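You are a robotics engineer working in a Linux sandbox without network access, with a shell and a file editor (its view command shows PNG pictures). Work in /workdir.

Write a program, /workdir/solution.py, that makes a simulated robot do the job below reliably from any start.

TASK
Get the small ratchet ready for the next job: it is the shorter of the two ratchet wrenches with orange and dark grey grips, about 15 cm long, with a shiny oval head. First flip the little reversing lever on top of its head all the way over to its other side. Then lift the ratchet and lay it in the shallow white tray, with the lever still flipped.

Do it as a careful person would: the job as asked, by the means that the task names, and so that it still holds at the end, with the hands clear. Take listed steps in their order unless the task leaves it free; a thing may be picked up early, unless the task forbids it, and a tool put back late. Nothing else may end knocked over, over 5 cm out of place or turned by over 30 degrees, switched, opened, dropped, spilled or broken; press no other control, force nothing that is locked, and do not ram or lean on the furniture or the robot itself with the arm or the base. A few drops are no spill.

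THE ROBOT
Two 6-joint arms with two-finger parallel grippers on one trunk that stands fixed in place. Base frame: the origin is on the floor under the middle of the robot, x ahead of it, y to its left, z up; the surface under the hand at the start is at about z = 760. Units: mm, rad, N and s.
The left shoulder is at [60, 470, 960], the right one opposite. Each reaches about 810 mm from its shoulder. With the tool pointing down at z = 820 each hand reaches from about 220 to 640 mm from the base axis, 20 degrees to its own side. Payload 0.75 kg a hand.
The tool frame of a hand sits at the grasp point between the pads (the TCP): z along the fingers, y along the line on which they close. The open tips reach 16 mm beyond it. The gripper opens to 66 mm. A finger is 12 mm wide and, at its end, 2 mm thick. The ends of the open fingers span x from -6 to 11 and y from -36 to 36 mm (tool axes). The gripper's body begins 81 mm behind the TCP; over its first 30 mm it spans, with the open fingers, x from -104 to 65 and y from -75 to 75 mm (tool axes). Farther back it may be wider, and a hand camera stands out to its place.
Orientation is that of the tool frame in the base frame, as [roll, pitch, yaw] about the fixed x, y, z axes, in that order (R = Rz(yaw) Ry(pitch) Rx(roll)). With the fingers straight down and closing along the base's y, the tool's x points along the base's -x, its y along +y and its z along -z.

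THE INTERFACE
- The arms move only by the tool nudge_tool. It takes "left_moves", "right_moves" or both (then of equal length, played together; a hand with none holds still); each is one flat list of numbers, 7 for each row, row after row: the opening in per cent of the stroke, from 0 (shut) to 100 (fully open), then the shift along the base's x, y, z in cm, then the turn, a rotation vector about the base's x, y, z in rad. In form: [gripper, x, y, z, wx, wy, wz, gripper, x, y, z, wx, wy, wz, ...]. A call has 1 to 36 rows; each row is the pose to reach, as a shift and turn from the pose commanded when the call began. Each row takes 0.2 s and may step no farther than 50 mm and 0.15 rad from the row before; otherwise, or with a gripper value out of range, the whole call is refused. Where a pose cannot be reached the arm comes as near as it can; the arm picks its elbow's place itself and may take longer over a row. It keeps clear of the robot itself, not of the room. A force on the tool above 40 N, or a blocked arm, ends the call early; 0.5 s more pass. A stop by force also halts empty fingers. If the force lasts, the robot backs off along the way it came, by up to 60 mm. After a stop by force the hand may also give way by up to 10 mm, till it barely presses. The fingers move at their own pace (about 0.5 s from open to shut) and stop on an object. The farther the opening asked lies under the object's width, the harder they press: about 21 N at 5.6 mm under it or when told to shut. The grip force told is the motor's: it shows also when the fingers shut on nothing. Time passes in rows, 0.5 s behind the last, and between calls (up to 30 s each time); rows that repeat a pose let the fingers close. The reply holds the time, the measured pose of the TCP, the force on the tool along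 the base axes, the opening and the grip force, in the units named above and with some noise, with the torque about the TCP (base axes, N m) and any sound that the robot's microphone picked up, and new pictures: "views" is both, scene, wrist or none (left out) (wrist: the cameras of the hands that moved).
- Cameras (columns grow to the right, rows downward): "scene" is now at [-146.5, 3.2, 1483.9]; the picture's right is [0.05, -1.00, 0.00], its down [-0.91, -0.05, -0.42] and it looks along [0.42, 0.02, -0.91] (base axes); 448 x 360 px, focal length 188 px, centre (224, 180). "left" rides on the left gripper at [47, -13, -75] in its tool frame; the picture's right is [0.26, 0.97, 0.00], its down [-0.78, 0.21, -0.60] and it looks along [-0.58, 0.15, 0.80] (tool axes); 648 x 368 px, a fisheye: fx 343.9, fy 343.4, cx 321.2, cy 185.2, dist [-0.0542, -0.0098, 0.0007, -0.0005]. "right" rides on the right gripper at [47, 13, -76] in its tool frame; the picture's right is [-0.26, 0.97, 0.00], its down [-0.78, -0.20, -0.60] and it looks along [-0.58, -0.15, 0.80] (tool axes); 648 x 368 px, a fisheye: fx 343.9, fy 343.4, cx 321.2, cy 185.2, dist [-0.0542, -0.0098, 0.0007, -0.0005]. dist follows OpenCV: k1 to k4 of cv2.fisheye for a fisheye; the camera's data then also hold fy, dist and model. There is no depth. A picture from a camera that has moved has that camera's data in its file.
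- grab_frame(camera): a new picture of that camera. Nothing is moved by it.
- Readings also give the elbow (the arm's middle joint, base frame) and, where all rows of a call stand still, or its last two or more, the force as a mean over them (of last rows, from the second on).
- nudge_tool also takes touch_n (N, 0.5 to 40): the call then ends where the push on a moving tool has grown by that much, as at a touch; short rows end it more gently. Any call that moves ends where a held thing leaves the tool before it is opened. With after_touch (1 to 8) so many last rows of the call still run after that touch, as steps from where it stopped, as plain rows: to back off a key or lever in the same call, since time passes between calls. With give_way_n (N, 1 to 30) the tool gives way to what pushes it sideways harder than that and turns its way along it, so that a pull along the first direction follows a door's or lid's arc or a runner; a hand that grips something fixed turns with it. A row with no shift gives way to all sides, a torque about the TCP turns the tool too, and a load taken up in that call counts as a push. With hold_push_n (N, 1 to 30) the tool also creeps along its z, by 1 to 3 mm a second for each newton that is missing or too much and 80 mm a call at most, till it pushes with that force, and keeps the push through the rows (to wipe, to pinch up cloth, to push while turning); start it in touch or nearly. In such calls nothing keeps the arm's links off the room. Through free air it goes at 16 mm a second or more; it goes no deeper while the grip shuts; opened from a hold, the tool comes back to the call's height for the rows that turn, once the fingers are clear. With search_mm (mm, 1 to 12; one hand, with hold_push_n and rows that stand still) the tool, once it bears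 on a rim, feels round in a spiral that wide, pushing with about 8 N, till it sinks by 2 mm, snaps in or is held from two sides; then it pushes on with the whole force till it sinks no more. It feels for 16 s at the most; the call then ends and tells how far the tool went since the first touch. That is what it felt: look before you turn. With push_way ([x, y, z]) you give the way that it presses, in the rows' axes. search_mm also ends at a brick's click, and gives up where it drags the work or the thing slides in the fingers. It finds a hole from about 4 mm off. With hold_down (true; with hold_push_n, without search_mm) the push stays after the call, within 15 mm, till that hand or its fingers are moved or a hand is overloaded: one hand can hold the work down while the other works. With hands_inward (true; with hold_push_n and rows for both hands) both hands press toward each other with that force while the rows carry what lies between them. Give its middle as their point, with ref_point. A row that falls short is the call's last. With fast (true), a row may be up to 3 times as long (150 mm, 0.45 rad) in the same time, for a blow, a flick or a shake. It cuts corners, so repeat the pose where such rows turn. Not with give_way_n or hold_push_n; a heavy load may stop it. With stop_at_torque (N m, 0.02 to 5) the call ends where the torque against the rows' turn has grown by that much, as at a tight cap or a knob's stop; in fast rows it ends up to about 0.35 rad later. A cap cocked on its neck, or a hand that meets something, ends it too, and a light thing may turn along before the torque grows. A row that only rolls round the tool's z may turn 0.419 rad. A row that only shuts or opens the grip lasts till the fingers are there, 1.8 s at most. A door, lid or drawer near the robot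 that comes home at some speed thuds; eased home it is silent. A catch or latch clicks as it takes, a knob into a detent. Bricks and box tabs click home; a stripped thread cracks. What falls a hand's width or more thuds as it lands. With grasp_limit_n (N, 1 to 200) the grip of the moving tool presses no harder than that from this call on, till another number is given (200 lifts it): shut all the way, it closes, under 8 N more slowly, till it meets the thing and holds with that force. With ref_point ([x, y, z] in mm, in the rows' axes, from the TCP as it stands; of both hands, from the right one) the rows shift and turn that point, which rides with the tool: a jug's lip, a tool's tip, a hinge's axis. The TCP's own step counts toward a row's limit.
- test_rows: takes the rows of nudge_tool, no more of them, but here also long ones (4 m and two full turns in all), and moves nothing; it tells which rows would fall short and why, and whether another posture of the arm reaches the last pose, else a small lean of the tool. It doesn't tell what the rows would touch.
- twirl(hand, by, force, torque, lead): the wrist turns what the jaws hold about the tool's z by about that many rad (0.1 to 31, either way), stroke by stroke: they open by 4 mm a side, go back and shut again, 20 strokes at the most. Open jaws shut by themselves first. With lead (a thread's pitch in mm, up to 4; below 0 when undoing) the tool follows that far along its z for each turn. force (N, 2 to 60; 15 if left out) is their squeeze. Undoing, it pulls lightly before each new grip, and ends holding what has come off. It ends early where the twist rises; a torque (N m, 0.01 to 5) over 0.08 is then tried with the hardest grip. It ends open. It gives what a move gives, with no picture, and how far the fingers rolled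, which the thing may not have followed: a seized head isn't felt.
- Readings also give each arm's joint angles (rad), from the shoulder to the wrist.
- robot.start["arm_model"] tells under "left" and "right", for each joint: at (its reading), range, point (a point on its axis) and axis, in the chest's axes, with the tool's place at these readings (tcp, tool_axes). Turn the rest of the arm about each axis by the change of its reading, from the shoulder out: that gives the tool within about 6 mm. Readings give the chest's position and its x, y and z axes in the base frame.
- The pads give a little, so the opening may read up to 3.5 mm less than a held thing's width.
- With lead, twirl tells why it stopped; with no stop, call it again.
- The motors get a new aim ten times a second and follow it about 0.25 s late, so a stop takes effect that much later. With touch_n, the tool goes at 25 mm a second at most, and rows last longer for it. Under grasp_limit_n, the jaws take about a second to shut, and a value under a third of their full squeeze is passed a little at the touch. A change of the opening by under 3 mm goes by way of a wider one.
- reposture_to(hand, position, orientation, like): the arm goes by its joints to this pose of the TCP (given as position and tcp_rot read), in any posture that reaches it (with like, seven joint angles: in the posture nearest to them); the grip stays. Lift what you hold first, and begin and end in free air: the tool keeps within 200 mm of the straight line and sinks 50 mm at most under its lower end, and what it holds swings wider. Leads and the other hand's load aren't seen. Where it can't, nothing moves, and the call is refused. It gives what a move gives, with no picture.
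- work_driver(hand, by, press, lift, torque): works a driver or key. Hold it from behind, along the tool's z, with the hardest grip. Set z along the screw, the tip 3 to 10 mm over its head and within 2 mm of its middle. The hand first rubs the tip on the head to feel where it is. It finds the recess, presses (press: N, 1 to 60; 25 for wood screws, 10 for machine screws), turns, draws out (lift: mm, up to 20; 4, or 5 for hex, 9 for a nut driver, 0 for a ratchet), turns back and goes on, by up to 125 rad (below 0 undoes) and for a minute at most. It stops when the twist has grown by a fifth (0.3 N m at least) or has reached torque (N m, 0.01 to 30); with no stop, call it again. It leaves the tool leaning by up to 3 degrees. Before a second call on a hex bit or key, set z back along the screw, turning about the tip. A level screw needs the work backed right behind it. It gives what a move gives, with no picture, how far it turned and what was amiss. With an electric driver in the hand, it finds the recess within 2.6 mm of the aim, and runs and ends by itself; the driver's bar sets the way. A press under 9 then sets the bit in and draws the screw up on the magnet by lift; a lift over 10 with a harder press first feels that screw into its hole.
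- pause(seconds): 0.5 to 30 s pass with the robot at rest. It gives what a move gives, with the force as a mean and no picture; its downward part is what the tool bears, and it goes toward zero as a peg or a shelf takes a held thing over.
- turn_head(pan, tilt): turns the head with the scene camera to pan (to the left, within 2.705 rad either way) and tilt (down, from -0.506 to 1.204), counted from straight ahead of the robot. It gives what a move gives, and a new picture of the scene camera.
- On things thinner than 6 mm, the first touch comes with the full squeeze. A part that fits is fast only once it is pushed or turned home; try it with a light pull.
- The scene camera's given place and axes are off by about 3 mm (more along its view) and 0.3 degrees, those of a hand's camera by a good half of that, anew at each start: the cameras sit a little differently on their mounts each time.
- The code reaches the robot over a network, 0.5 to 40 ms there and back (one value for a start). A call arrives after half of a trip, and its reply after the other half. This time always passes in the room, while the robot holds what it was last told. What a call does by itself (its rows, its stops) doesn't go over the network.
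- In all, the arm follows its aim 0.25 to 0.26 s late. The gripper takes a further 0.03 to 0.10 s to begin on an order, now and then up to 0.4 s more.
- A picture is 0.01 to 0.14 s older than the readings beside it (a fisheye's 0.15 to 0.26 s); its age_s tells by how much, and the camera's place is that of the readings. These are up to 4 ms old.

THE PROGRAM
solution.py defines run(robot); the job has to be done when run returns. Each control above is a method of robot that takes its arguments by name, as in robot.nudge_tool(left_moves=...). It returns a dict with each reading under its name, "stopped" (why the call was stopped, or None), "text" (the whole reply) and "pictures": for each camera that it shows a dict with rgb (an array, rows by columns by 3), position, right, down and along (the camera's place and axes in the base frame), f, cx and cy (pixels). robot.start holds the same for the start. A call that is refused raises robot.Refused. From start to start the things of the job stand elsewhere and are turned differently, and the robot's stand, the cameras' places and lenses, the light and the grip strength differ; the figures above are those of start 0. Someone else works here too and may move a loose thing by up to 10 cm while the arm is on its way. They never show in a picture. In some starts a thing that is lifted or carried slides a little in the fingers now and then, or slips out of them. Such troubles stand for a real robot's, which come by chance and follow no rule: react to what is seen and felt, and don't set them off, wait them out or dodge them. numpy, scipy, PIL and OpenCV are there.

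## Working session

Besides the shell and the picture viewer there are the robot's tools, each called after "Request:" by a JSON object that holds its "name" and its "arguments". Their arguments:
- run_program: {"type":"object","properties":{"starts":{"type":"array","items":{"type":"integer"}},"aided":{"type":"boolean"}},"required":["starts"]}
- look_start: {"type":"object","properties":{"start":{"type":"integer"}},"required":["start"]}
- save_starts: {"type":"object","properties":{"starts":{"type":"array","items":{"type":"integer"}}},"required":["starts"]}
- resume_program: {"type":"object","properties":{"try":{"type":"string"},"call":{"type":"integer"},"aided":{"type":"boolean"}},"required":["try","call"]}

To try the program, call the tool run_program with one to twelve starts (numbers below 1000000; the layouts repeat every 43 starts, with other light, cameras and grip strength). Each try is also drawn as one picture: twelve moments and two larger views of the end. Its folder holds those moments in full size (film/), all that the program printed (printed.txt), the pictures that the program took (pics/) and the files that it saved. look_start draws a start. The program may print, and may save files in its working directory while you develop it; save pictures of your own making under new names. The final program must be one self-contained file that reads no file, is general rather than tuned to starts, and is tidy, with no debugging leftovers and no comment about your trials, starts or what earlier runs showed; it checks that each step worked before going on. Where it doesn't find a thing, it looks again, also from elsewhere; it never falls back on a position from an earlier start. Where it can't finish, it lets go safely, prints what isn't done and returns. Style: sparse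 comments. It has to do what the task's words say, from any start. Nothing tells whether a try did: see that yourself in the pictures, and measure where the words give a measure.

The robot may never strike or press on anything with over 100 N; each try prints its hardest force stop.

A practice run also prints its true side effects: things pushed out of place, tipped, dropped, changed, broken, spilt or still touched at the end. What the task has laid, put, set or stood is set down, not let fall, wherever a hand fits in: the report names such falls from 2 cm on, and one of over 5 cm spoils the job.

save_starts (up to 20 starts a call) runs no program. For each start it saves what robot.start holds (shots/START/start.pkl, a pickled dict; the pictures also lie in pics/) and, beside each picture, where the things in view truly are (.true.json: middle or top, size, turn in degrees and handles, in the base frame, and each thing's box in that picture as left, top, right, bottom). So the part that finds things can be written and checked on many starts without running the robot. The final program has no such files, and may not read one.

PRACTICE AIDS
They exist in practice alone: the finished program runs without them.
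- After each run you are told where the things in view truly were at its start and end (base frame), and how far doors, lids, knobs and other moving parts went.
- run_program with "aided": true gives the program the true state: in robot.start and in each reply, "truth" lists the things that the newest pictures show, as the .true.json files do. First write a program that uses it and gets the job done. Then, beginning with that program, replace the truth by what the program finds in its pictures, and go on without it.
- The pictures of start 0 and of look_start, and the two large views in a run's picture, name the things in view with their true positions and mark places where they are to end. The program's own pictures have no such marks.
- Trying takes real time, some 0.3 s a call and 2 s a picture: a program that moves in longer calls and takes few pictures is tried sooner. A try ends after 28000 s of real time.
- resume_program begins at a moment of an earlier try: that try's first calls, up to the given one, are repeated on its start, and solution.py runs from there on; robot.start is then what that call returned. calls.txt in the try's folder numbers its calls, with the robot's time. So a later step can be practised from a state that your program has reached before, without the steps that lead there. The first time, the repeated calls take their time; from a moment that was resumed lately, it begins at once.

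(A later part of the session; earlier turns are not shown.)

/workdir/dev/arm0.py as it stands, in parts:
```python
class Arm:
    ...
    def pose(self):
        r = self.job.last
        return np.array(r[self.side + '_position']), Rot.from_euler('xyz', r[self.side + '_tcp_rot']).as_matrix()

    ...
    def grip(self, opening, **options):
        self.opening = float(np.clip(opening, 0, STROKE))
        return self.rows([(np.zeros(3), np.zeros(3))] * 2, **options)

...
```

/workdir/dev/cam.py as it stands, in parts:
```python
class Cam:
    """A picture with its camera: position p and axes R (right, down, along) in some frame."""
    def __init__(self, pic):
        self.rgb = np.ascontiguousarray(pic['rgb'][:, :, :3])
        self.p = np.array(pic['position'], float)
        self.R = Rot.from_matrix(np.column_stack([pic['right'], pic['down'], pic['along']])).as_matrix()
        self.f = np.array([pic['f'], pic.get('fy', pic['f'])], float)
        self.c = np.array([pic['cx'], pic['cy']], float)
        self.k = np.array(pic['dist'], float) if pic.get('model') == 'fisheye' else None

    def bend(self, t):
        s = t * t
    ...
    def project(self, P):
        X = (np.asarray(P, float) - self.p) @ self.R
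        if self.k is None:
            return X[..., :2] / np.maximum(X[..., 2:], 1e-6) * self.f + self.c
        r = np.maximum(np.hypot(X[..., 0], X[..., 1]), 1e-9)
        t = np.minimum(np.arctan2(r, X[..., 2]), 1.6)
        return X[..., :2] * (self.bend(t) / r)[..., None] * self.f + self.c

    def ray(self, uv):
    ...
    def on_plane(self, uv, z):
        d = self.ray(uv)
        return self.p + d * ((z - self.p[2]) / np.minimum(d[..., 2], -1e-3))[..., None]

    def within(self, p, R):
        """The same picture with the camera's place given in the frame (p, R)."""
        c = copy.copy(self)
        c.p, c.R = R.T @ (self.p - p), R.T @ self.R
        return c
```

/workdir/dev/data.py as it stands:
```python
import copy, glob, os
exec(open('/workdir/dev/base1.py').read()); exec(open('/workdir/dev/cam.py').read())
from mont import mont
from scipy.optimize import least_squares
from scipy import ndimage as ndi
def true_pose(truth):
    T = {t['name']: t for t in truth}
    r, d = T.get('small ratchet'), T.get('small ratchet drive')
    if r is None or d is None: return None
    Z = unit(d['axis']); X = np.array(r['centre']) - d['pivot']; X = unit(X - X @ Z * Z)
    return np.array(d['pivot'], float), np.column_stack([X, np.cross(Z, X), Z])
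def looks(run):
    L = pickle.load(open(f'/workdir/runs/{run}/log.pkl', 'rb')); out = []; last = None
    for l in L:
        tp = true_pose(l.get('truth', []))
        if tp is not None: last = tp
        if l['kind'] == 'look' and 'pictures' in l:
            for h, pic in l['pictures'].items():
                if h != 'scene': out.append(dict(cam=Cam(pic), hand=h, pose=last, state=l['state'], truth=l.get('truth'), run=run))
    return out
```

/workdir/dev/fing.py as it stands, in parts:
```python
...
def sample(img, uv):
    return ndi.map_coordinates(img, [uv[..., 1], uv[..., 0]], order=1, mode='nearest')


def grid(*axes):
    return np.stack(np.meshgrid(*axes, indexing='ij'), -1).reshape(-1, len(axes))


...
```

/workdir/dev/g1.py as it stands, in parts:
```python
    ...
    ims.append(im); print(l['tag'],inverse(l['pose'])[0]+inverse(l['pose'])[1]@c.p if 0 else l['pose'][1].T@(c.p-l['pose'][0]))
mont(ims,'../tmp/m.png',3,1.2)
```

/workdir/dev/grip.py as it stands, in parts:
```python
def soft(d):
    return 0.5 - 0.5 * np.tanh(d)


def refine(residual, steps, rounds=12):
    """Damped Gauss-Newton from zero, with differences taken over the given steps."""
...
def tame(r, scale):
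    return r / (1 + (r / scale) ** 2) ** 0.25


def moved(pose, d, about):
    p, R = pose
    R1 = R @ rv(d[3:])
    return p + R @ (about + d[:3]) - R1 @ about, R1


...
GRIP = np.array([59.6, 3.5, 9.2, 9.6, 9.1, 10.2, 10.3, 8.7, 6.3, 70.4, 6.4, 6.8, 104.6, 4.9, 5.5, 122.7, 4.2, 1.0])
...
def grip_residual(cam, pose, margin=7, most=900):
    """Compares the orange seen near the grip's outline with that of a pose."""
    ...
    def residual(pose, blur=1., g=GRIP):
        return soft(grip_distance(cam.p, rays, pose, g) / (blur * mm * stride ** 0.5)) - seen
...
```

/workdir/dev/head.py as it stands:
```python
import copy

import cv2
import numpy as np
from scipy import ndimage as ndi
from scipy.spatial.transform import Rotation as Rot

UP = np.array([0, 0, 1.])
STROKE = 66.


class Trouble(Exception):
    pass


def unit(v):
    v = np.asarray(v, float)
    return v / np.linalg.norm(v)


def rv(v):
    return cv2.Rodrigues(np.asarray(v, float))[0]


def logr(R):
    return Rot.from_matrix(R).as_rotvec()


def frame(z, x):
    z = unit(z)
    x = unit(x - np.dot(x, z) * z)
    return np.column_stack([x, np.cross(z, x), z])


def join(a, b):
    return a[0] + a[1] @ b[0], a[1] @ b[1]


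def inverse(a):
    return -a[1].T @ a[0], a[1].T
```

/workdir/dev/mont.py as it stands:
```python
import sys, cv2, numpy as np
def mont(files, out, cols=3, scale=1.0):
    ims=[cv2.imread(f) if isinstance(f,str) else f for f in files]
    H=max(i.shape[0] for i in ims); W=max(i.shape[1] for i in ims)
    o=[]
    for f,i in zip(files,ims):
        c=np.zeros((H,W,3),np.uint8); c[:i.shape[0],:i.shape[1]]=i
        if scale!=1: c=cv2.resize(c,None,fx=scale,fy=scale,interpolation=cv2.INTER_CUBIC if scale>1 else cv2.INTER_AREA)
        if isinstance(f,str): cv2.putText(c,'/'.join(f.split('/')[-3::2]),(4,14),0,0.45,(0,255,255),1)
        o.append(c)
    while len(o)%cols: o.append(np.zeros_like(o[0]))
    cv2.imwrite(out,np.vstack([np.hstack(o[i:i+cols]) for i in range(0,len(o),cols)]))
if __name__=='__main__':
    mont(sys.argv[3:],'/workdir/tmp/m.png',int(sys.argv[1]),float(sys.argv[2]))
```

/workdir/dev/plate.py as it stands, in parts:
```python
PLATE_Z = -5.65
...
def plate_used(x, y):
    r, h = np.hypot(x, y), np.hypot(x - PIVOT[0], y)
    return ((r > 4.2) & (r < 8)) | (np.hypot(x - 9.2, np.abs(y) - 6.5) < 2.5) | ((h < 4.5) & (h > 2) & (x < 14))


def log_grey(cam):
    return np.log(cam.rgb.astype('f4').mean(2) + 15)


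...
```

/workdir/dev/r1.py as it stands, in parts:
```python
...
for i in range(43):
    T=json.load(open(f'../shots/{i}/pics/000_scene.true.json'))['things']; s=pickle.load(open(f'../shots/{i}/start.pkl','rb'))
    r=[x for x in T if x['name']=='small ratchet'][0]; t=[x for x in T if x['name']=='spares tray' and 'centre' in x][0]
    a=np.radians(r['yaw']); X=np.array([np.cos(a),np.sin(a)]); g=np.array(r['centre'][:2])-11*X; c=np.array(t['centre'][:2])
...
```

View /workdir/tmp/m.png

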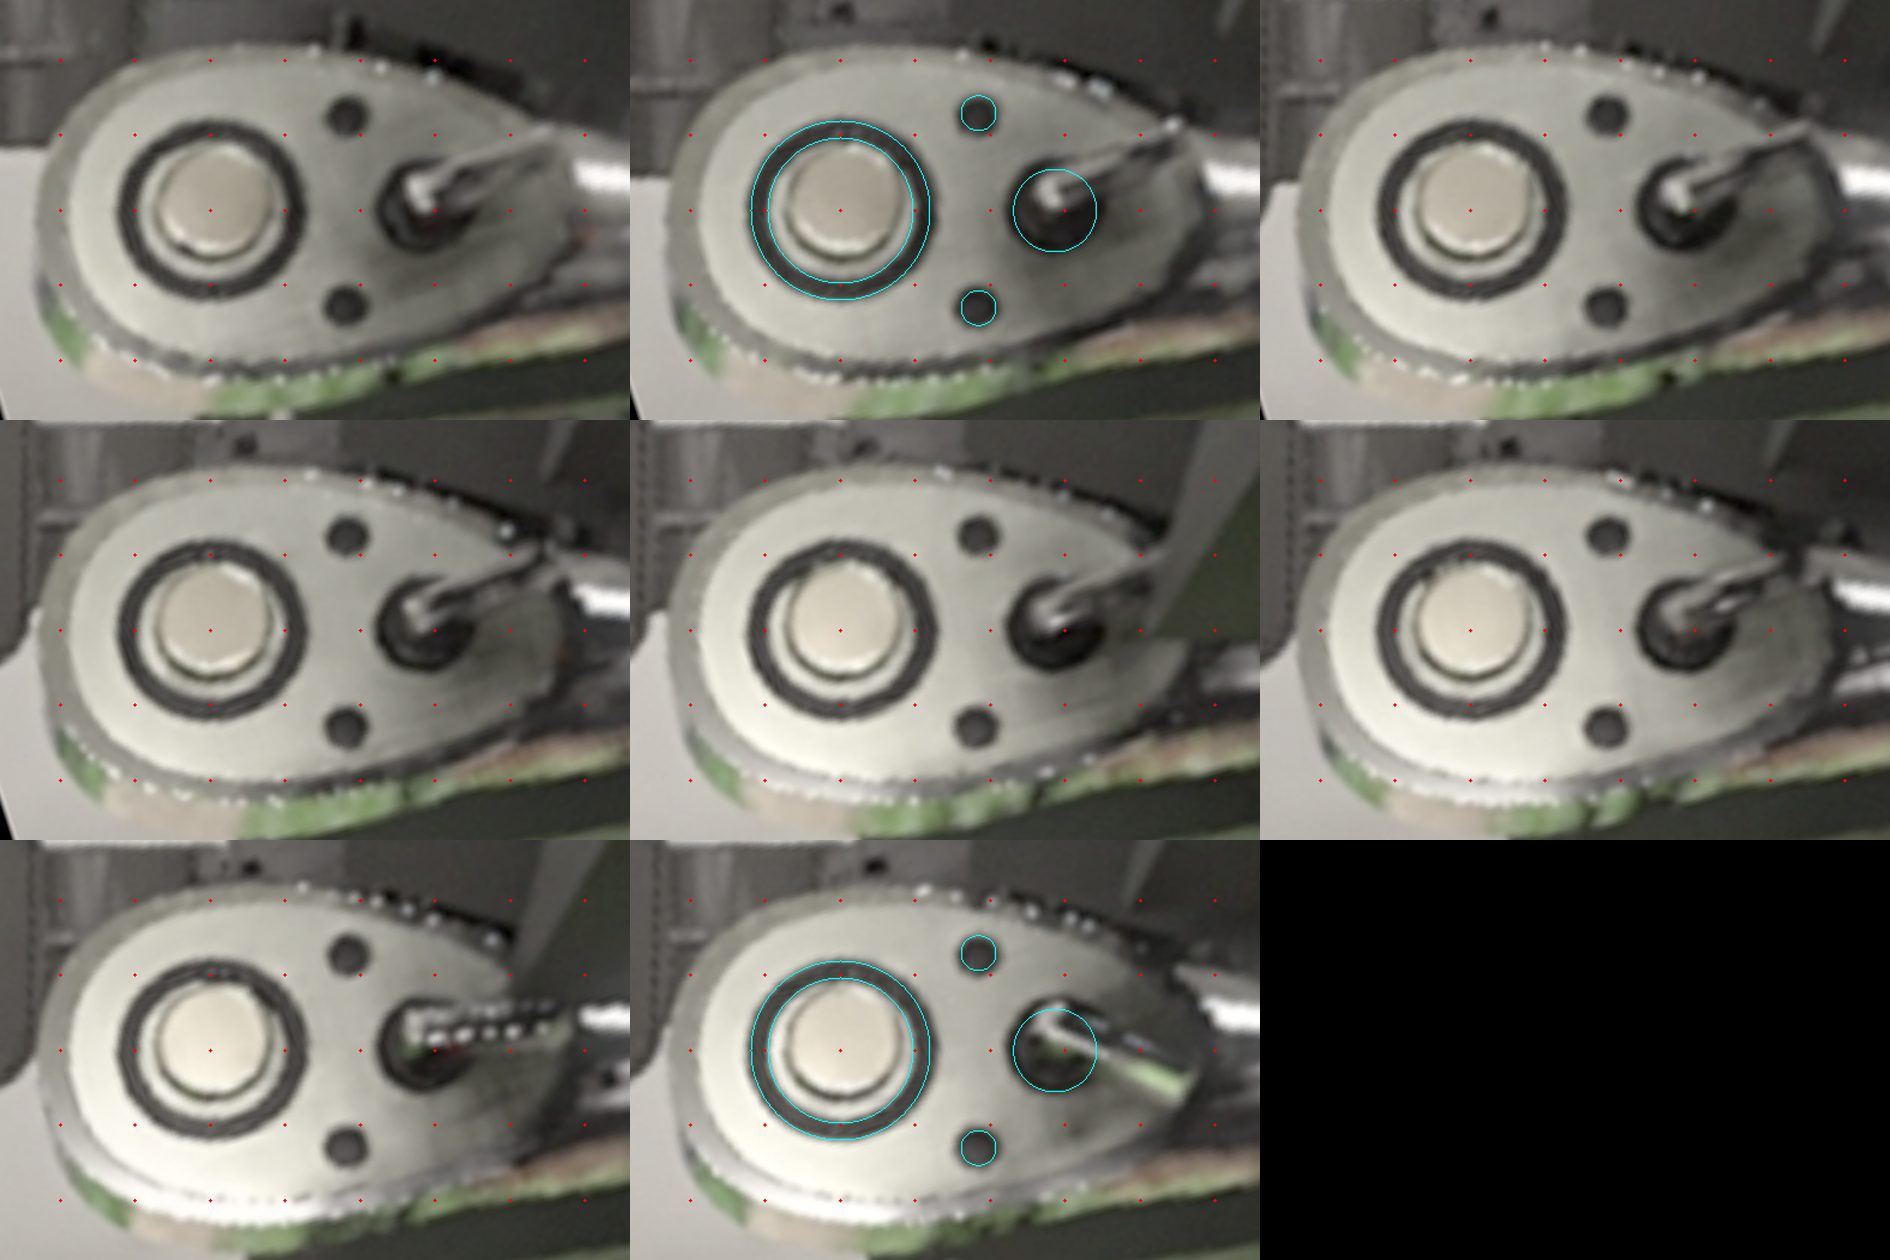

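```bash
cd /workdir/dev; cat > g2.py <<'EOF'
exec(open('data.py').read())
for f in ('fing','grip','plate'): exec(open(f+'.py').read())
def mk(d):
    c=Cam.__new__(Cam); c.__dict__=d; return c
V=[[mk(l['cam']),l['pose']] for l in pickle.load(open('../runs/014_start8/log.pkl','rb'))[::2]]+[[l['cam'],l['fit']] for l in pickle.load(open('../tmp/D.pkl','rb')) if l['n']>.62]
S=np.array([5.4,.6,9.2,6.5,1.2,14.3,2.8,.4,1,1])
xy = grid(np.arange(-8.5, 15, 0.35), np.arange(-9, 9.01, 0.35)); x, y = xy[plate_used(*xy.T)].T
P = np.column_stack([x, y, np.full(len(x), PLATE_Z)]); shade = np.linalg.qr(np.column_stack([x ** 0, x, y, x * x, x * y, y * y]))[0]
def res(g,cam,pose,S):
    b=S[7]; m=soft((np.abs(np.hypot(x,y)-S[0])-S[1])/b)+S[8]*soft((np.hypot(x-S[2],np.abs(y)-S[3])-S[4])/b)+S[9]*soft((np.hypot(x-S[5],y)-S[6])/b)
    m-=shade@(shade.T@m); v=sample(g,cam.project(pose[0]+P@pose[1].T)); v-=shade@(shade.T@v)
    return tame(12*(v/np.linalg.norm(v)+m/np.linalg.norm(m)),.3)
G=[log_grey(c) for c,_ in V]; ab=np.array([9,0,PLATE_Z]); n=len(V)
def f(d):
    s=S+d[:10]
    return np.concatenate([res(G[i],V[i][0],moved(V[i][1],d[10+6*i:16+6*i],ab),s) for i in range(n)]+[[100*(s[3]-6.5)]])
d,r=refine(f,np.r_[np.full(10,.03),np.tile([.1,.1,.2,.02,.02,.01],n)],8)
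print(S+d[:10],r.std()); print(d[10:].reshape(-1,6)*[1,1,1,57,57,57])
EOF
time python3 g2.py
```

```text
[ 5.53  0.66  8.86  6.5   1.27 13.6   2.99  0.47  0.97  0.86] 0.09151683311403196
[[ 2.68 -0.34  3.8  -0.89  4.87  0.46]
 [ 0.74 -0.3   1.52 -3.05  7.17  1.24]
 [ 0.38 -0.14  0.42 -4.47  5.93  1.49]
 [ 0.24 -0.06  0.01 -4.99  5.64  1.53]
 [ 0.14 -0.   -0.32 -5.69  6.4   1.55]
 [ 0.17  0.   -0.29 -5.69  6.36  1.66]
 [ 0.2  -0.07 -0.12 -5.69  7.97  1.52]
 [ 0.05  0.02 -0.69 -6.62  7.86  1.52]
 [ 0.15 -0.04 -0.36 -6.3   8.37  1.55]
 [ 0.18 -0.01 -0.32 -7.24  8.14  1.8 ]
 [-0.36  0.17  1.22  0.57  1.28  0.39]
 [ 0.12 -0.48  0.39 -1.13  0.14 -0.18]
 [-0.1  -0.93  2.65  2.2  -2.04 -1.51]
 [ 2.94 -0.3   4.13 -0.59  4.83  0.38]
 [ 2.05 -0.31  2.77 -0.9   4.53  0.47]
 [ 1.38 -0.3   2.02 -1.59  4.86  0.74]
 [ 2.77 -0.24  2.59 -0.58  2.81  0.43]
 [ 2.62 -0.37  2.41 -0.42  3.24  0.67]
 [ 2.12 -0.29  2.2  -0.57  4.06  0.63]
 [ 3.   -0.18  1.81 -0.25  1.69  0.29]
 [ 1.54 -0.1   0.81 -0.3   1.67  0.37]
 [ 2.03 -0.19  1.37 -0.34  2.51  0.56]
 [ 0.43 -0.16  1.15 -0.2   7.71  0.4 ]
 [-0.9  -0.32  2.77 -0.62 -0.84 -0.17]
 [ 0.81  0.26  1.52  1.18  6.15 -0.87]
 [ 0.03  0.11  0.1   1.2   2.26  0.11]
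 [ 0.2   0.36  0.33  1.41  1.12 -0.52]]
real	0m22.255s
user	0m22.449s
sys	0m1.035s
```

```bash
cd /workdir/dev; cat > g3.py <<'EOF'
exec(open('data.py').read())
for f in ('fing','grip','plate'): exec(open(f+'.py').read())
def mk(d):
    c=Cam.__new__(Cam); c.__dict__=d; return c
L=pickle.load(open('../runs/014_start8/log.pkl','rb'))
D=[l for l in pickle.load(open('../tmp/D.pkl','rb')) if l['run'][:3]=='011']
V=[[mk(L[i]['cam']),L[i]['pose'],1] for i in (0,1,2,len(L)-1)]+[[D[i]['cam'],D[i]['fit'],1] for i in (1,2,5,8,9,10)]
V+=[[c,p,0] for c,p in pickle.load(open('../tmp/V.pkl','rb'))[7:11]]
k=1.044
for v in V: v[1]=(v[0].p+(v[1][0]-v[0].p)*k,v[1][1])
S=np.array([5.53*k,.66*k,8.9*k,6.5*k,1.27*k,14.2,3*k,.47])
GRIP[:17]*=1.02
xy = grid(np.arange(-8.5, 15, 0.35), np.arange(-9.5, 9.51, 0.35)); x,y=xy.T; r=np.hypot(x,y); h=np.hypot(x-14.2,y)
u=((r>np.where(x<-1,4.5,5.7))&(r<8.2))|(np.hypot(x-9.3,np.abs(y)-6.8)<2.5)|((h<4.7)&(h>2.2)&(x<13.5)); x,y=xy[u].T
P = np.column_stack([x, y, np.full(len(x), PLATE_Z)]); shade = np.linalg.qr(np.column_stack([x ** 0, x, y, x * x, x * y, y * y]))[0]
def res(g,cam,pose,S):
    b=S[7]; m=soft((np.abs(np.hypot(x,y)-S[0])-S[1])/b)+soft((np.hypot(x-S[2],np.abs(y)-S[3])-S[4])/b)+soft((np.hypot(x-S[5],y)-S[6])/b)
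    m-=shade@(shade.T@m); v=sample(g,cam.project(pose[0]+P@pose[1].T)); v-=shade@(shade.T@v)
    return tame(12*(v/np.linalg.norm(v)+m/np.linalg.norm(m)),.3)
G=[log_grey(v[0]) for v in V]; ab=np.array([9,0,PLATE_Z]); n=len(V)
st=np.array([.1,.1,.2,.02,.01,.005]); ss=np.r_[np.full(8,.03),np.full(17,.1)]
for it in range(7):
    F=[grip_residual(v[0],v[1],most=500) for v in V]
    def one(i,d,s):
        q=moved(V[i][1],d,ab if V[i][2] else np.array([80.,0,0]))
        return np.r_[2*res(G[i],V[i][0],q,S+s[:8]) if V[i][2] else [],tame(F[i](q,1.,GRIP+np.r_[s[8:],0]),.4)]
    H=np.zeros((25+6*n,)*2); g=np.zeros(25+6*n); tot=0
    for i in range(n):
        z6,z25=np.zeros(6),np.zeros(25); r=one(i,z6,z25); tot+=r@r
        J=np.array([one(i,z6,e)-one(i,z6,-e) for e in np.diag(ss)]+[one(i,e,z25)-one(i,-e,z25) for e in np.diag(st)]).T/2
        ix=np.r_[0:25,25+6*i:31+6*i]; H[np.ix_(ix,ix)]+=J.T@J; g[ix]+=J.T@r
    H[5,5]+=1e6
    d=-np.linalg.solve(H+np.eye(len(H))*.02,g)
    S+=d[:8]*ss[:8]; GRIP[:17]+=d[8:25]*ss[8:]
    for i in range(n): V[i][1]=moved(V[i][1],d[25+6*i:31+6*i]*st,ab if V[i][2] else np.array([80.,0,0]))
    print(tot,S,GRIP)
for v in V: print(v[1][1].T@(v[0].p-v[1][0]))
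for i in (0,1,2,-1): print(L[i]['pose'][1].T@(V[0][0].p-L[i]['pose'][0]))
EOF
time python3 g3.py
```

```text
1497.0838311923308 [ 5.7   0.69  9.43  6.71  1.33 14.2   2.86  0.52] [ 60.69   3.74   9.09   9.43   9.58  10.18  10.33   8.38   5.7   71.95   6.86   7.14 106.65   4.92   5.63 125.3    4.33   1.  ]
843.6825014446857 [ 5.7   0.67  9.34  6.73  1.29 14.2   2.85  0.53] [ 60.76   3.32   8.65   9.47   9.67  10.09  10.4    8.41   5.21  72.19   6.86   7.21 106.72   4.89   5.82 125.17   4.35   1.  ]
721.995068856413 [ 5.71  0.67  9.3   6.75  1.28 14.2   2.89  0.52] [ 60.87   3.59   8.41   9.58   9.66  10.04  10.57   8.53   4.91  72.33   6.77   7.25 106.8    5.02   6.05 125.05   4.3    1.  ]
641.5479962120453 [ 5.71  0.67  9.27  6.76  1.28 14.2   2.92  0.52] [ 60.94   3.75   8.34   9.68   9.63  10.11  10.83   8.55   4.63  72.43   6.67   7.2  106.73   5.18   6.14 124.84   4.26   1.  ]
560.4138877545137 [ 5.71  0.67  9.26  6.77  1.28 14.2   2.95  0.52] [ 60.91   3.96   8.44   9.69   9.63  10.2   11.05   8.59   4.42  72.39   6.6    7.17 106.64   5.34   6.1  124.57   4.29   1.  ]
521.2006528754085 [ 5.72  0.67  9.25  6.78  1.29 14.2   2.96  0.52] [ 60.86   4.06   8.47   9.69   9.66  10.28  11.11   8.83   4.28  72.35   6.5    7.14 106.52   5.44   6.05 124.38   4.3    1.  ]
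489.0375285460272 [ 5.73  0.67  9.24  6.79  1.29 14.2   2.98  0.52] [ 60.85   4.28   8.6    9.69   9.67  10.29  11.12   9.05   4.12  72.3    6.47   7.17 106.38   5.54   6.   124.26   4.33   1.  ]
[ -78.2    17.01 -166.23]
[ -43.48   25.38 -155.69]
[ -23.84   29.66 -135.02]
[ -21.28   40.85 -120.86]
[ -63.23   15.34 -133.88]
[ -44.33   17.94 -114.8 ]
[ -63.19   14.39 -102.98]
[-81.86  13.2  -87.79]
[ -14.12   18.66 -134.85]
[  53.91   18.51 -180.09]
[174.57 -89.51 240.8 ]
[159.45 -85.68 165.41]
[133.99 -75.55 116.53]
[114.25 -52.16 127.7 ]
[ -83.86   12.98 -151.58]
[ -55.36   16.18 -142.74]
[ -34.52   20.69 -126.87]
[ -31.77   27.91 -116.3 ]
real	0m7.857s
user	0m7.306s
sys	0m0.403s
```

```bash
cd /workdir/dev; cat > t2.py <<'EOF'
exec(open('data.py').read())
ims=[]
for i in range(0,46):
    s=pickle.load(open(f'../shots/{i}/start.pkl','rb'))
    T=json.load(open(f'../shots/{i}/pics/000_scene.true.json'))['things']; t=[x for x in T if x['name']=='spares tray' and 'centre' in x][0]
    a=np.radians(t['yaw']); R=rv([0,0,a]); x,y=np.meshgrid(np.arange(-140,140,1.2),np.arange(-100,100,1.2))
    P=np.stack([x,y,0*x+11],-1)@R.T+t['centre']
    for h in ('scene','right'):
        if h=='right' and i%3: continue
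        c=Cam(s['pictures'][h]); im=cv2.remap(c.rgb[:,:,::-1],c.project(P).astype('f4'),None,cv2.INTER_CUBIC).copy(); cv2.putText(im,f'{i}',(2,12),0,.45,(0,0,255)); ims.append(im)
mont(ims,'../tmp/m.png',8)
EOF
python3 t2.py
```

```text
(no output)
```

View /workdir/tmp/m.png

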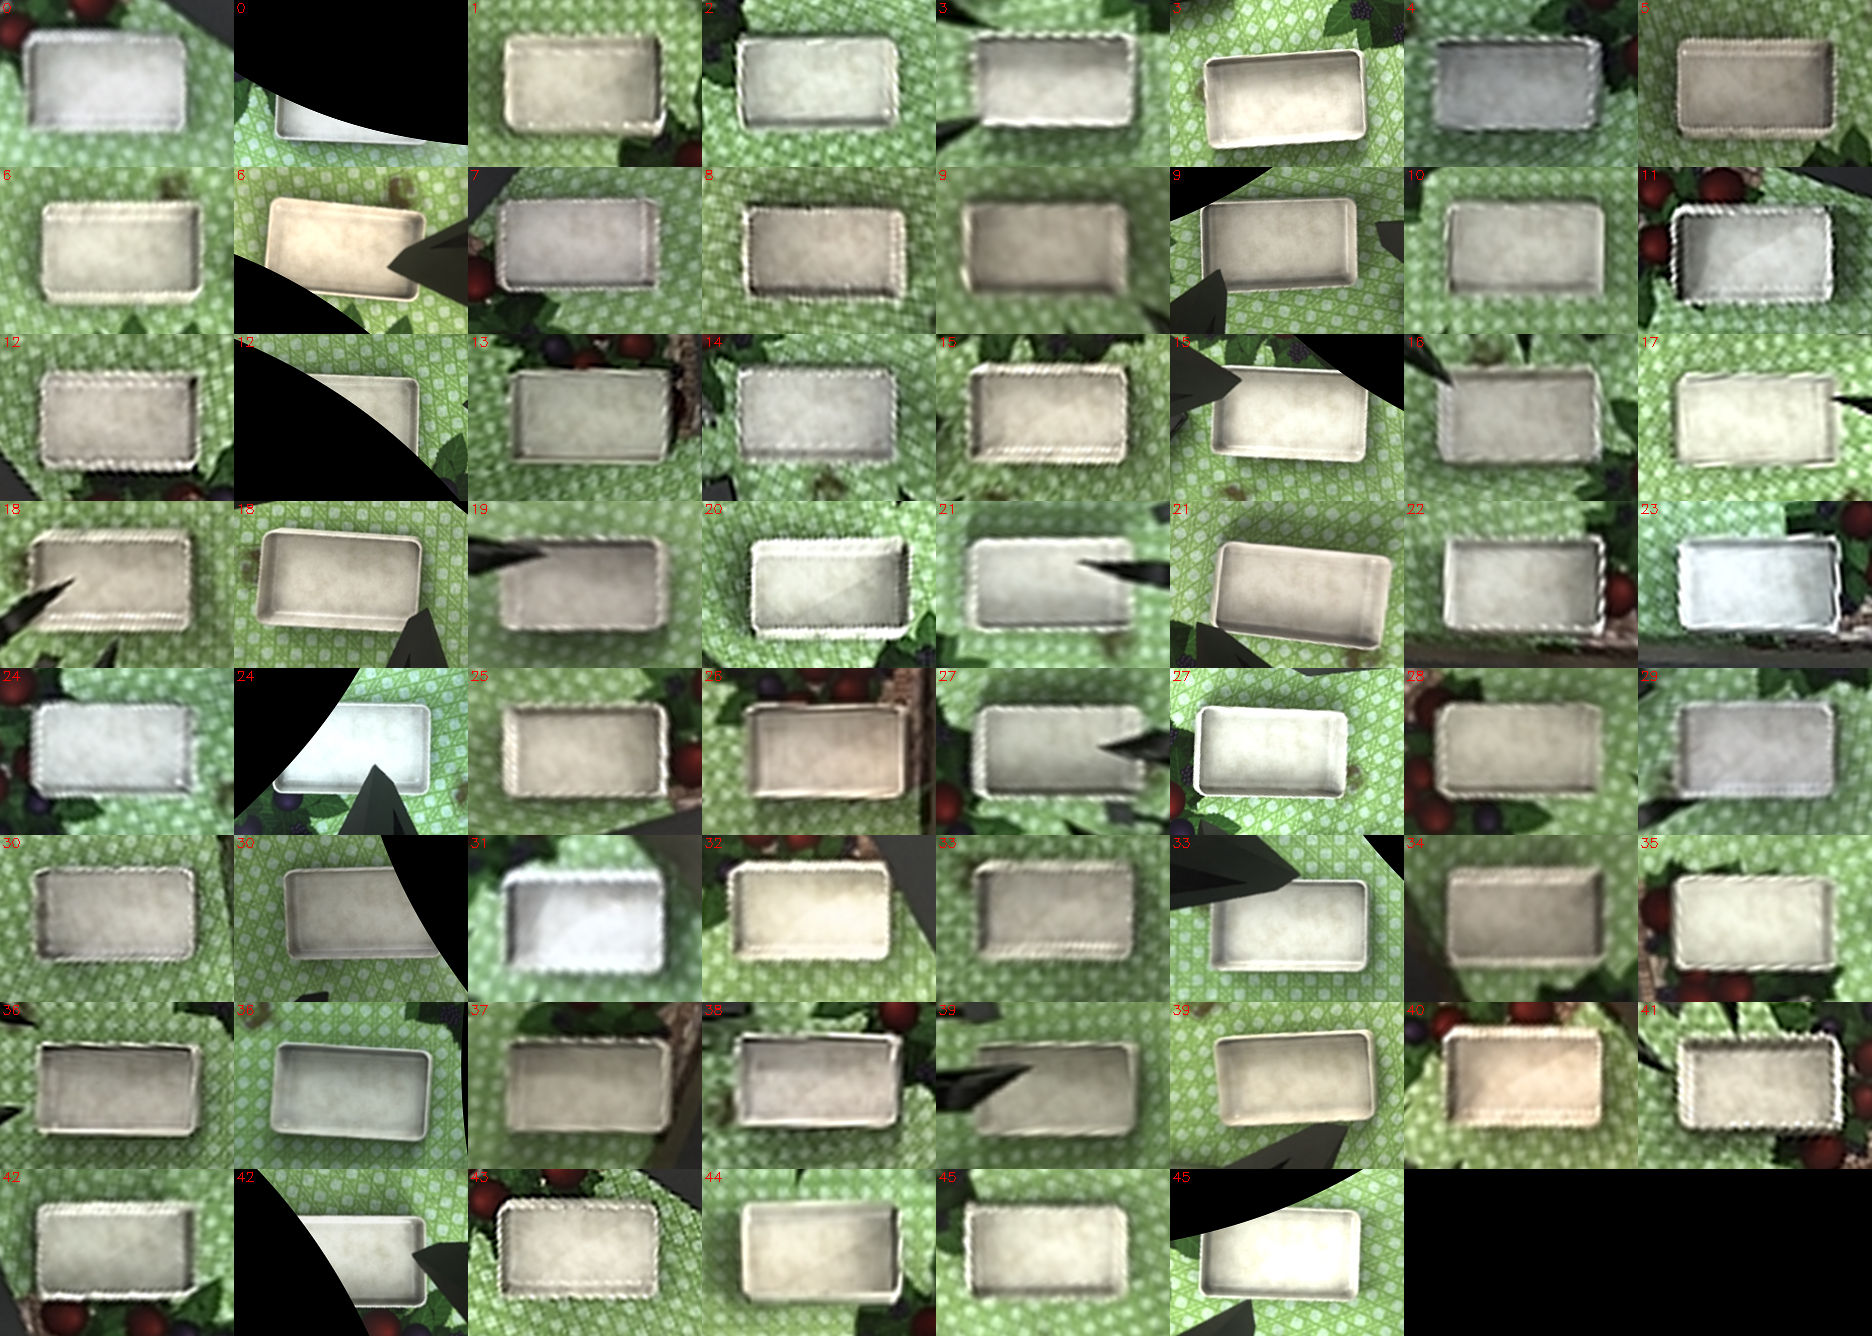

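```bash
cd /workdir/dev; cat > vis.py <<'EOF'


# ---------------------------------------------------------------- fitting tools

def grid(*axes):
    return np.stack(np.meshgrid(*axes, indexing='ij'), -1).reshape(-1, len(axes))


def sample(img, uv):
    return ndi.map_coordinates(img, [uv[..., 1], uv[..., 0]], order=1, mode='nearest')


def soft(d):
    return 0.5 - 0.5 * np.tanh(d)


def tame(r, scale):
    return r / (1 + (r / scale) ** 2) ** 0.25


def corner(a, b, r):
    """Signed distance to the quadrant a < 0, b < 0, rounded by r."""
    return np.hypot(np.maximum(a + r, 0), np.maximum(b + r, 0)) + np.minimum(np.maximum(a, b) + r, 0) - r


def fit_pose(residual, pose, about, spread, prior=None, rounds=12):
    """Damped Gauss-Newton on a pose; spread says how far it may lie from the prior, in the prior's axes."""
    prior = prior or pose
    about, steps = np.array(about, float), np.array([0.15, 0.15, 0.15, 0.015, 0.008, 0.008])

    def moved(pose, d):
        R = pose[1] @ rv(d[3:])
        return pose[0] + pose[1] @ (about + d[:3]) - R @ about, R

    def cost(pose):
        p, R = join(inverse(prior), pose)
        return np.r_[residual(pose), np.r_[p + R @ about - about, logr(R)] / spread]

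    r, damp = cost(pose), 1e-3
    for _ in range(rounds):
        J = np.array([cost(moved(pose, e)) - cost(moved(pose, -e)) for e in np.diag(steps)]).T / 2
        H = J.T @ J
        for _ in range(6):
            d = -np.linalg.solve(H + damp * np.diag(np.diag(H) + 1e-9), J.T @ r)
            trial = moved(pose, d * steps)
            r1 = cost(trial)
            if r1 @ r1 < r @ r:
                pose, r, damp = trial, r1, damp / 4
                break
            damp *= 8
        else:
            break
        if np.abs(d).max() < 0.15:
            break
    return pose


# ---------------------------------------------------------------- the hand's own fingers

# Tool frame, with y counted outward from the finger's inner face.
TIP = np.array([8.5, 0, 16])
FINGER_EDGES = np.array([[[8.5, 0.1, 16], [-1.5, 0.1, 16]],
                         [[-1.5, 0.1, 16], [-14.3, 3.6, -20]],
                         [[8.5, 1.3, 16], [10.8, 9.4, 1.3]]])
FINGER_HULLS = ([[10, -1, 17], [10, 3, 17], [-3, -1, 17], [-32, -1, -55], [17, -1, -30], [17, 30, -30], [-32, 35, -55]],
                [[22, -1, -26], [22, 32, -26], [26, -1, -50], [26, 36, -50], [-20, -1, -60], [-20, 40, -60]])


def finger_mask(cam, width):
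    mask = np.zeros(cam.rgb.shape[:2], 'u1')
    for hull in FINGER_HULLS:
        for side in (-1, 1):
            P = (np.array(hull) + [0, width / 2, 0]) * [1, side, 1]
            uv = cam.project((P[:, None] + P[None]).reshape(-1, 3) / 2)
            cv2.fillConvexPoly(mask, cv2.convexHull(np.round(uv).astype('i4')), 1)
    return mask > 0


def finger_score(cam, width, shifts, blur):
    """How well the fingers' outline fits the picture, for each shift of the camera on its mount."""
    gy, gx = np.gradient(np.sqrt(cv2.GaussianBlur(cam.rgb.astype('f4').mean(2), (0, 0), blur) + 5))
    t = np.linspace(0.15, 0.85, 10)[:, None]
    scores = []
    for side in (-1, 1):
        for k, (a, b) in enumerate(FINGER_EDGES):
            if k < 2 and width / 2 - side * cam.p[1] < 6:
                continue
            P = (a + t * (b - a) + [0, width / 2, 0]) * [1, side, 1]
            uv = cam.project(P)
            n = np.gradient(uv, axis=0)[:, ::-1] * [1, -1]
            n /= np.linalg.norm(n, axis=1)[:, None]
            n *= np.sign(((uv - cam.project([3, side * (width / 2 + 3), 5])) * n).sum())
            U = uv + np.tensordot(shifts, np.array([cam.project(P - e) - uv for e in np.eye(3)]), 1)
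            slope = (sample(gx, U) * n[:, 0] + sample(gy, U) * n[:, 1]) * blur
            scores.append(np.log1p(np.maximum(slope, 0) / 0.15).mean(1))
    return np.mean(scores, 0)


def mount_shift(views):
    """Where the camera truly sits on its mount, from views (camera in the tool frame, opening) of the fingers."""
    best = np.zeros(3)
    for reach, step, blur in ((6, 0.5, 1.5), (1, 0.125, 0.8)):
        s = np.arange(-reach, reach + 0.01, step)
        shifts = best + grid(s, s, s * 1.5) @ views[0][0].R.T
        score = np.mean([finger_score(cam, width, shifts, blur) for cam, width in views], 0)
        best = shifts[np.argmax(score - 0.001 * (shifts ** 2).sum(1))]
    return best


# ---------------------------------------------------------------- the ratchet

# Ratchet frame: origin in the middle of the head, x toward the tail, z toward the socket; the lever is on -z.
BALANCE = np.array([48., 0, 0])
MIDDLE = np.array([59.3, 0, 0])
ORANGE = np.array([82., 0, 0])
PIVOT = np.array([14.2, 0, -5.65])
AXIS_HEIGHT = 11.


def orangeness(rgb):
    r, g, b = np.moveaxis(rgb.astype('f4'), -1, 0)
    return np.minimum(r - g, 1.8 * (g - b)) / (r + 35)


def grip_distance(origin, rays, pose):
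    """For each ray, about how far it passes outside the orange collar, stripes and tail dots."""
    o, d = (origin - pose[0]) @ pose[1], rays @ pose[1]
    side = np.maximum(np.hypot(d[:, 1], d[:, 2]), 0.1)
    t = (-(d[:, 1:] @ o[1:]) / side ** 2)[:, None] + np.linspace(-11.5, 11.5, 14) / side[:, None]
    x, y, z = (o[i] + t * d[:, i, None] for i in range(3))
    rho = np.hypot(y, z)
    radius = np.interp(x, [63, 68, 78, 92, 106, 118, 126, 131.3], [9.1, 9.7, 9.5, 10.3, 10.6, 9.0, 5.8, 2])
    solid = np.minimum(np.maximum(corner(rho - radius, 60.8 - x, 3.8), x - 131.3), np.maximum(rho - 5.5, x - 63))
    low, n = solid.min(1), np.arange(len(solid))
    i = np.maximum((solid <= np.maximum(low, 0)[:, None]).argmax(1), 1)
    w = np.clip(solid[n, i] / np.minimum(solid[n, i] - solid[n, i - 1], -1e-6), 0, 1)
    x, y, z, rho = (v[n, i] * (1 - w) + v[n, i - 1] * w for v in (x, y, z, rho))
    wide = 10 * np.arctan2(np.abs(y), np.abs(z)) - np.interp(x, [70, 105], [6.5, 7])
    paint = np.where(x < 85, -corner(-wide, 72 - x, 5.8), corner(wide, x - 106.4, 5.2))
    paint = np.minimum(paint, np.hypot(x - 124.5, y) - 4.3)
    shank = np.where(x < 63, np.maximum(60.8 - x, 0) - (rho - 5.5), -9)
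    return np.maximum(np.maximum(low, paint), shank)


def fit_grip(cam, pose, spread, margins=(14, 6), rounds=10):
    """Fits the grip to the orange in the picture; gives the pose and the overlap of the two (0 to 1)."""
    prior, size, orange = pose, cam.rgb.shape[1::-1], orangeness(cam.rgb)
    for margin in margins:
        box = cam.project(pose[0] + grid([50, 80, 105, 135], [-11 - margin, 11 + margin], [-11, 11]) @ pose[1].T)
        lo, hi = (np.clip(v, 0, size).astype(int) for v in (box.min(0) - 8, box.max(0) + 8))
        if (hi - lo).min() < 4:
            return pose, 0.
        stride = max(1, int(np.sqrt(np.prod(hi - lo) / (1200 if margin > 8 else 3500))))
        uv = grid(np.arange(lo[0], hi[0], stride), np.arange(lo[1], hi[1], stride))
        uv = uv[~cam.hidden[uv[:, 1], uv[:, 0]]]
        rays = cam.ray(uv)
        near = grip_distance(cam.p, rays, pose) < margin
        if near.sum() < 30:
            return pose, 0.
        rays, seen = rays[near], orange[uv[near, 1], uv[near, 0]]
        seen = np.clip((seen / max(np.percentile(seen, 95), 0.33) - 0.25) / 0.45, 0, 1)
        pixel = np.linalg.norm(pose[0] + pose[1] @ ORANGE - cam.p) / cam.f[0]
        blur = 2. if margin > 8 else pixel * stride ** 0.5
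        pose = fit_pose(lambda at: tame(soft(grip_distance(cam.p, rays, at) / blur) - seen, 0.4),
                        pose, ORANGE, spread, prior, rounds)
    drawn = grip_distance(cam.p, rays, pose) < 0
    return pose, (drawn & (seen > 0.5)).sum() / max((drawn | (seen > 0.5)).sum(), 40)


def orange_spots(cam, level, area):
    """Middle and direction of each orange patch whose area on the table (mm2) could be that of the grip."""
    labels, count = ndi.label(orangeness(cam.rgb) > level)
    spots = []
    for k, box in enumerate(ndi.find_objects(labels), 1):
        uv = np.argwhere(labels[box] == k)[:, ::-1] + [box[1].start, box[0].start]
        if len(uv) < 3 or cam.ray(uv.mean(0))[2] > -0.35:
            continue
        P = cam.on_plane(uv, TABLE + AXIS_HEIGHT + 6)[:, :2]
        middle = P.mean(0)
        if area[0] < len(uv) * (np.linalg.norm(np.r_[middle, TABLE] - cam.p) / cam.f[0]) ** 2 < area[1]:
            spots.append((middle, np.linalg.eigh(np.cov(P.T))[1][:, 1]))
    return spots


def lying(point, at, direction, roll):
    """The pose of a ratchet that lies level, with its given point above the place at."""
    R = frame(UP, np.r_[direction[:2], 0]) @ rv([roll, 0, 0])
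    return np.r_[at[:2], TABLE + AXIS_HEIGHT] - R @ point, R


def roll_of(pose):
    return np.arctan2(pose[1][2, 1], pose[1][2, 2])


def find_ratchet(cam, near, reach):
    """The small ratchet on the table, in a hand camera's picture (base frame), or None."""
    found = []
    spots = [s for s in orange_spots(cam, 0.27, (130, 1500)) if np.linalg.norm(s[0] - near[:2]) < reach]
    for middle, direction in sorted(spots, key=lambda s: np.linalg.norm(s[0] - near[:2]))[:3]:
        tries = [fit_grip(cam, lying(ORANGE, middle, way * direction, roll), [12, 12, 12, 1, 0.1, 0.1], (14,), 5)
                 for way in (1, -1) for roll in (-0.5, 0.5, 1.57)]
        for pose, _ in sorted(tries, key=lambda t: -t[1])[:2]:
            pose, overlap = fit_grip(cam, pose, [12, 12, 12, 1, 0.05, 0.05])
            height = (pose[0] + pose[1] @ ORANGE)[2] - TABLE - AXIS_HEIGHT
            if overlap > 0.72 and abs(height) < 15 + 0.1 * (cam.p[2] - TABLE) and abs(pose[1][2, 0]) < 0.3:
                found.append((overlap, pose))
    if not found:
        return None
    p, R = max(found, key=lambda f: f[0])[1]
    # The grip looks alike from both faces. It rests with the socket up or, on its side, a little downward.
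    if R[2, 2] < -0.45 or 0 < R[2, 2] < 0.45:
        R = R * [1, -1, -1]
    return p, R


# ---------------------------------------------------------------- the tray

def paleness(cam):
    """How much each pixel looks like the white tray, and whether it tells anything."""
    rgb = cv2.GaussianBlur(cam.rgb.astype('f4'), (0, 0), 0.7 if cam.k is None else 2.5)
    r, g, b = np.moveaxis(rgb, -1, 0)
    tint = np.maximum(np.abs((2 * g - r - b) / (r + g + b + 1) - 0.01), (r - b) / (r + g + b + 1) - 0.07)
    return soft((tint - 0.085) / 0.025) * soft((62 - rgb.mean(2)) / 12), ~cam.hidden


def tray_distance(origin, rays, pose):
    o, d = (origin - pose[0]) @ pose[1], rays @ pose[1]
    far = []
    for z, half in ((0, (95, 55)), (-11, (92, 52)), (-21, (89, 49))):
        xy = o[:2] + d[:, :2] * ((z - o[2]) / np.minimum(d[:, 2], -0.05))[:, None]
        far.append(corner(*(np.abs(xy) - half).T, 10))
    return np.min(far, 0)


def find_tray(cam, near, reach):
    """The pose of the tray's rim (x along its length) in a picture in the base frame, or None."""
    mm, (pale, known) = 3., paleness(cam)
    s = np.arange(-reach - 135, reach + 136, mm)
    P = np.stack([*np.meshgrid(near[0] + s, near[1] + s), np.full((len(s), len(s)), RIM)], -1)
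    uv = cam.project(P).astype('f4')
    weight = cv2.remap(known.astype('f4'), uv, None, cv2.INTER_LINEAR)
    flat = (2 * cv2.remap(pale, uv, None, cv2.INTER_LINEAR) - 1) * weight
    u, v = np.meshgrid(*[np.arange(-45, 46) * mm] * 2)
    best = (-9,)
    for yaw in np.arange(0, np.pi, np.pi / 45):
        c, n = np.cos(yaw), np.sin(yaw)
        d = corner(np.abs(c * u + n * v) - 95, np.abs(c * v - n * u) - 55, 10)
        bands = [b.astype('f4') / b.sum() for b in (d < -2, (d > 4) & (d < 22))]
        inner, outer = (cv2.matchTemplate(flat, b, cv2.TM_CCORR) / (cv2.matchTemplate(weight, b, cv2.TM_CCORR) + 0.15)
                        for b in bands)
        j, i = np.unravel_index((inner - outer).argmax(), inner.shape)
        best = max(best, (inner[j, i] - outer[j, i], yaw, j, i))
    match, yaw, j, i = best
    if match < 0.9:
        return None
    pose = prior = P[j + 45, i + 45], rv([0, 0, yaw])
    uv = grid(*(np.arange(0, n, 1 if cam.k is None else 4) for n in pale.shape[::-1]))
    uv = uv[known[uv[:, 1], uv[:, 0]]]
    rays, seen = cam.ray(uv), pale[uv[:, 1], uv[:, 0]]
    spread = [20, 20, 0.2, 0.001, 0.001, 0.2] if cam.k is None else [10, 10, 4, 0.015, 0.015, 0.1]
    for margin, blur in ((25, 5), (12, 2.5)):
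        band = np.abs(tray_distance(cam.p, rays, pose)) < margin
        pose = fit_pose(lambda at: tame(soft(tray_distance(cam.p, rays[band], at) / blur) - seen[band], 0.3),
                        pose, np.zeros(3), spread, prior)
    print('   tray match %.2f' % match)
    return pose
EOF
python3 - <<'EOF'
s=open('cam.py').read()
s=s.replace("if pic.get('model') == 'fisheye' else None\n","if pic.get('model') == 'fisheye' else None\n        self.hidden = np.zeros(self.rgb.shape[:2], bool)\n")
if 'def seen_from' not in s:
    s=s.rstrip('\n')+"\n"
open('cam.py','w').write(s)
s=open('head.py').read().replace("STROKE = 66.\n","STROKE = 66.\nTABLE = 760.\nRIM = TABLE + 22\n"); open('head.py','w').write(s)
EOF
cat > lib.py <<'EOF'
import pickle, json, glob, time, sys
sys.path.insert(0,'/workdir/dev')
from mont import mont
for f in ('head','kinc','cam','vis'): exec(open(f'/workdir/dev/{f}.py').read())
np.set_printoptions(precision=2, suppress=True, linewidth=170)
def tool(s,h): return np.array(s[h+'_position']),Rot.from_euler('xyz',s[h+'_tcp_rot']).as_matrix()
def start(i): return pickle.load(open(f'/workdir/shots/{i}/start.pkl','rb'))
def true(i):
    T=json.load(open(f'/workdir/shots/{i}/pics/000_scene.true.json'))['things']
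    return [x for x in T if x['name']=='small ratchet'][0],[x for x in T if x['name']=='spares tray' and 'centre' in x][0]
def mk(d):
    c=Cam.__new__(Cam); c.__dict__=d; return c
def wrap(a,m=360): return (a+m/2)%m-m/2
EOF
cat > t3.py <<'EOF'
exec(open('lib.py').read())
ims=[]
for f,w in (('005_left',66),('011_left',10),('022_right',20),('080_right',10.5)):
    j=json.load(open(f'../runs/010_start8/pics/{f}.json')); j['rgb']=cv2.imread(f'../runs/010_start8/pics/{f}.png')[:,:,::-1]; c=Cam(j); h=f[4:]; s=start(8)
    m=Cam(s['pictures'][h]).within(*tool(s,h)); c.p,c.R=m.p,m.R
    im=c.rgb[:,:,::-1].copy(); cs,_=cv2.findContours(finger_mask(c,w).astype('u1'),cv2.RETR_LIST,1); cv2.drawContours(im,cs,-1,(0,0,255),1); ims.append(im)
mont(ims,'../tmp/m.png',2)
for i in range(46):
    s=start(i); r,t=true(i); c=Cam(s['pictures']['scene']); t0=time.time()
    p=find_tray(c,np.array([420,0]),420); t1=time.time()-t0
    a=np.radians(r['yaw']); o=np.array(r['centre'][:2])+23*np.array([np.cos(a),np.sin(a)])
    S=[x for x in orange_spots(c,.2,(60,1500)) if 180<x[0][0]<700 and abs(x[0][1])<500]
    print(i,None if p is None else (p[0][:2]-t['centre'][:2],round(wrap(np.degrees(np.arctan2(p[1][1,0],p[1][0,0]))-t['yaw'],180),1)),'%.1f'%t1,[tuple((x[0]-o).round().astype(int).tolist()) if np.linalg.norm(x[0]-o)<40 else x[0].round() for x in S])
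EOF
python3 t3.py 2>&1 | paste - - | cut -c1-230
```

```text
Traceback (most recent call last):	  File "/workdir/dev/t3.py", line 10, in <module>
  File "<string>", line 249, in <genexpr>	cv2.error: OpenCV(4.12.0) /io/opencv/modules/imgproc/src/templmatch.cpp:1168: error: (-215:Assertion failed) (depth == CV_8U || depth == CV_32F) && type == _templ.type() && _img.dims() <= 
```

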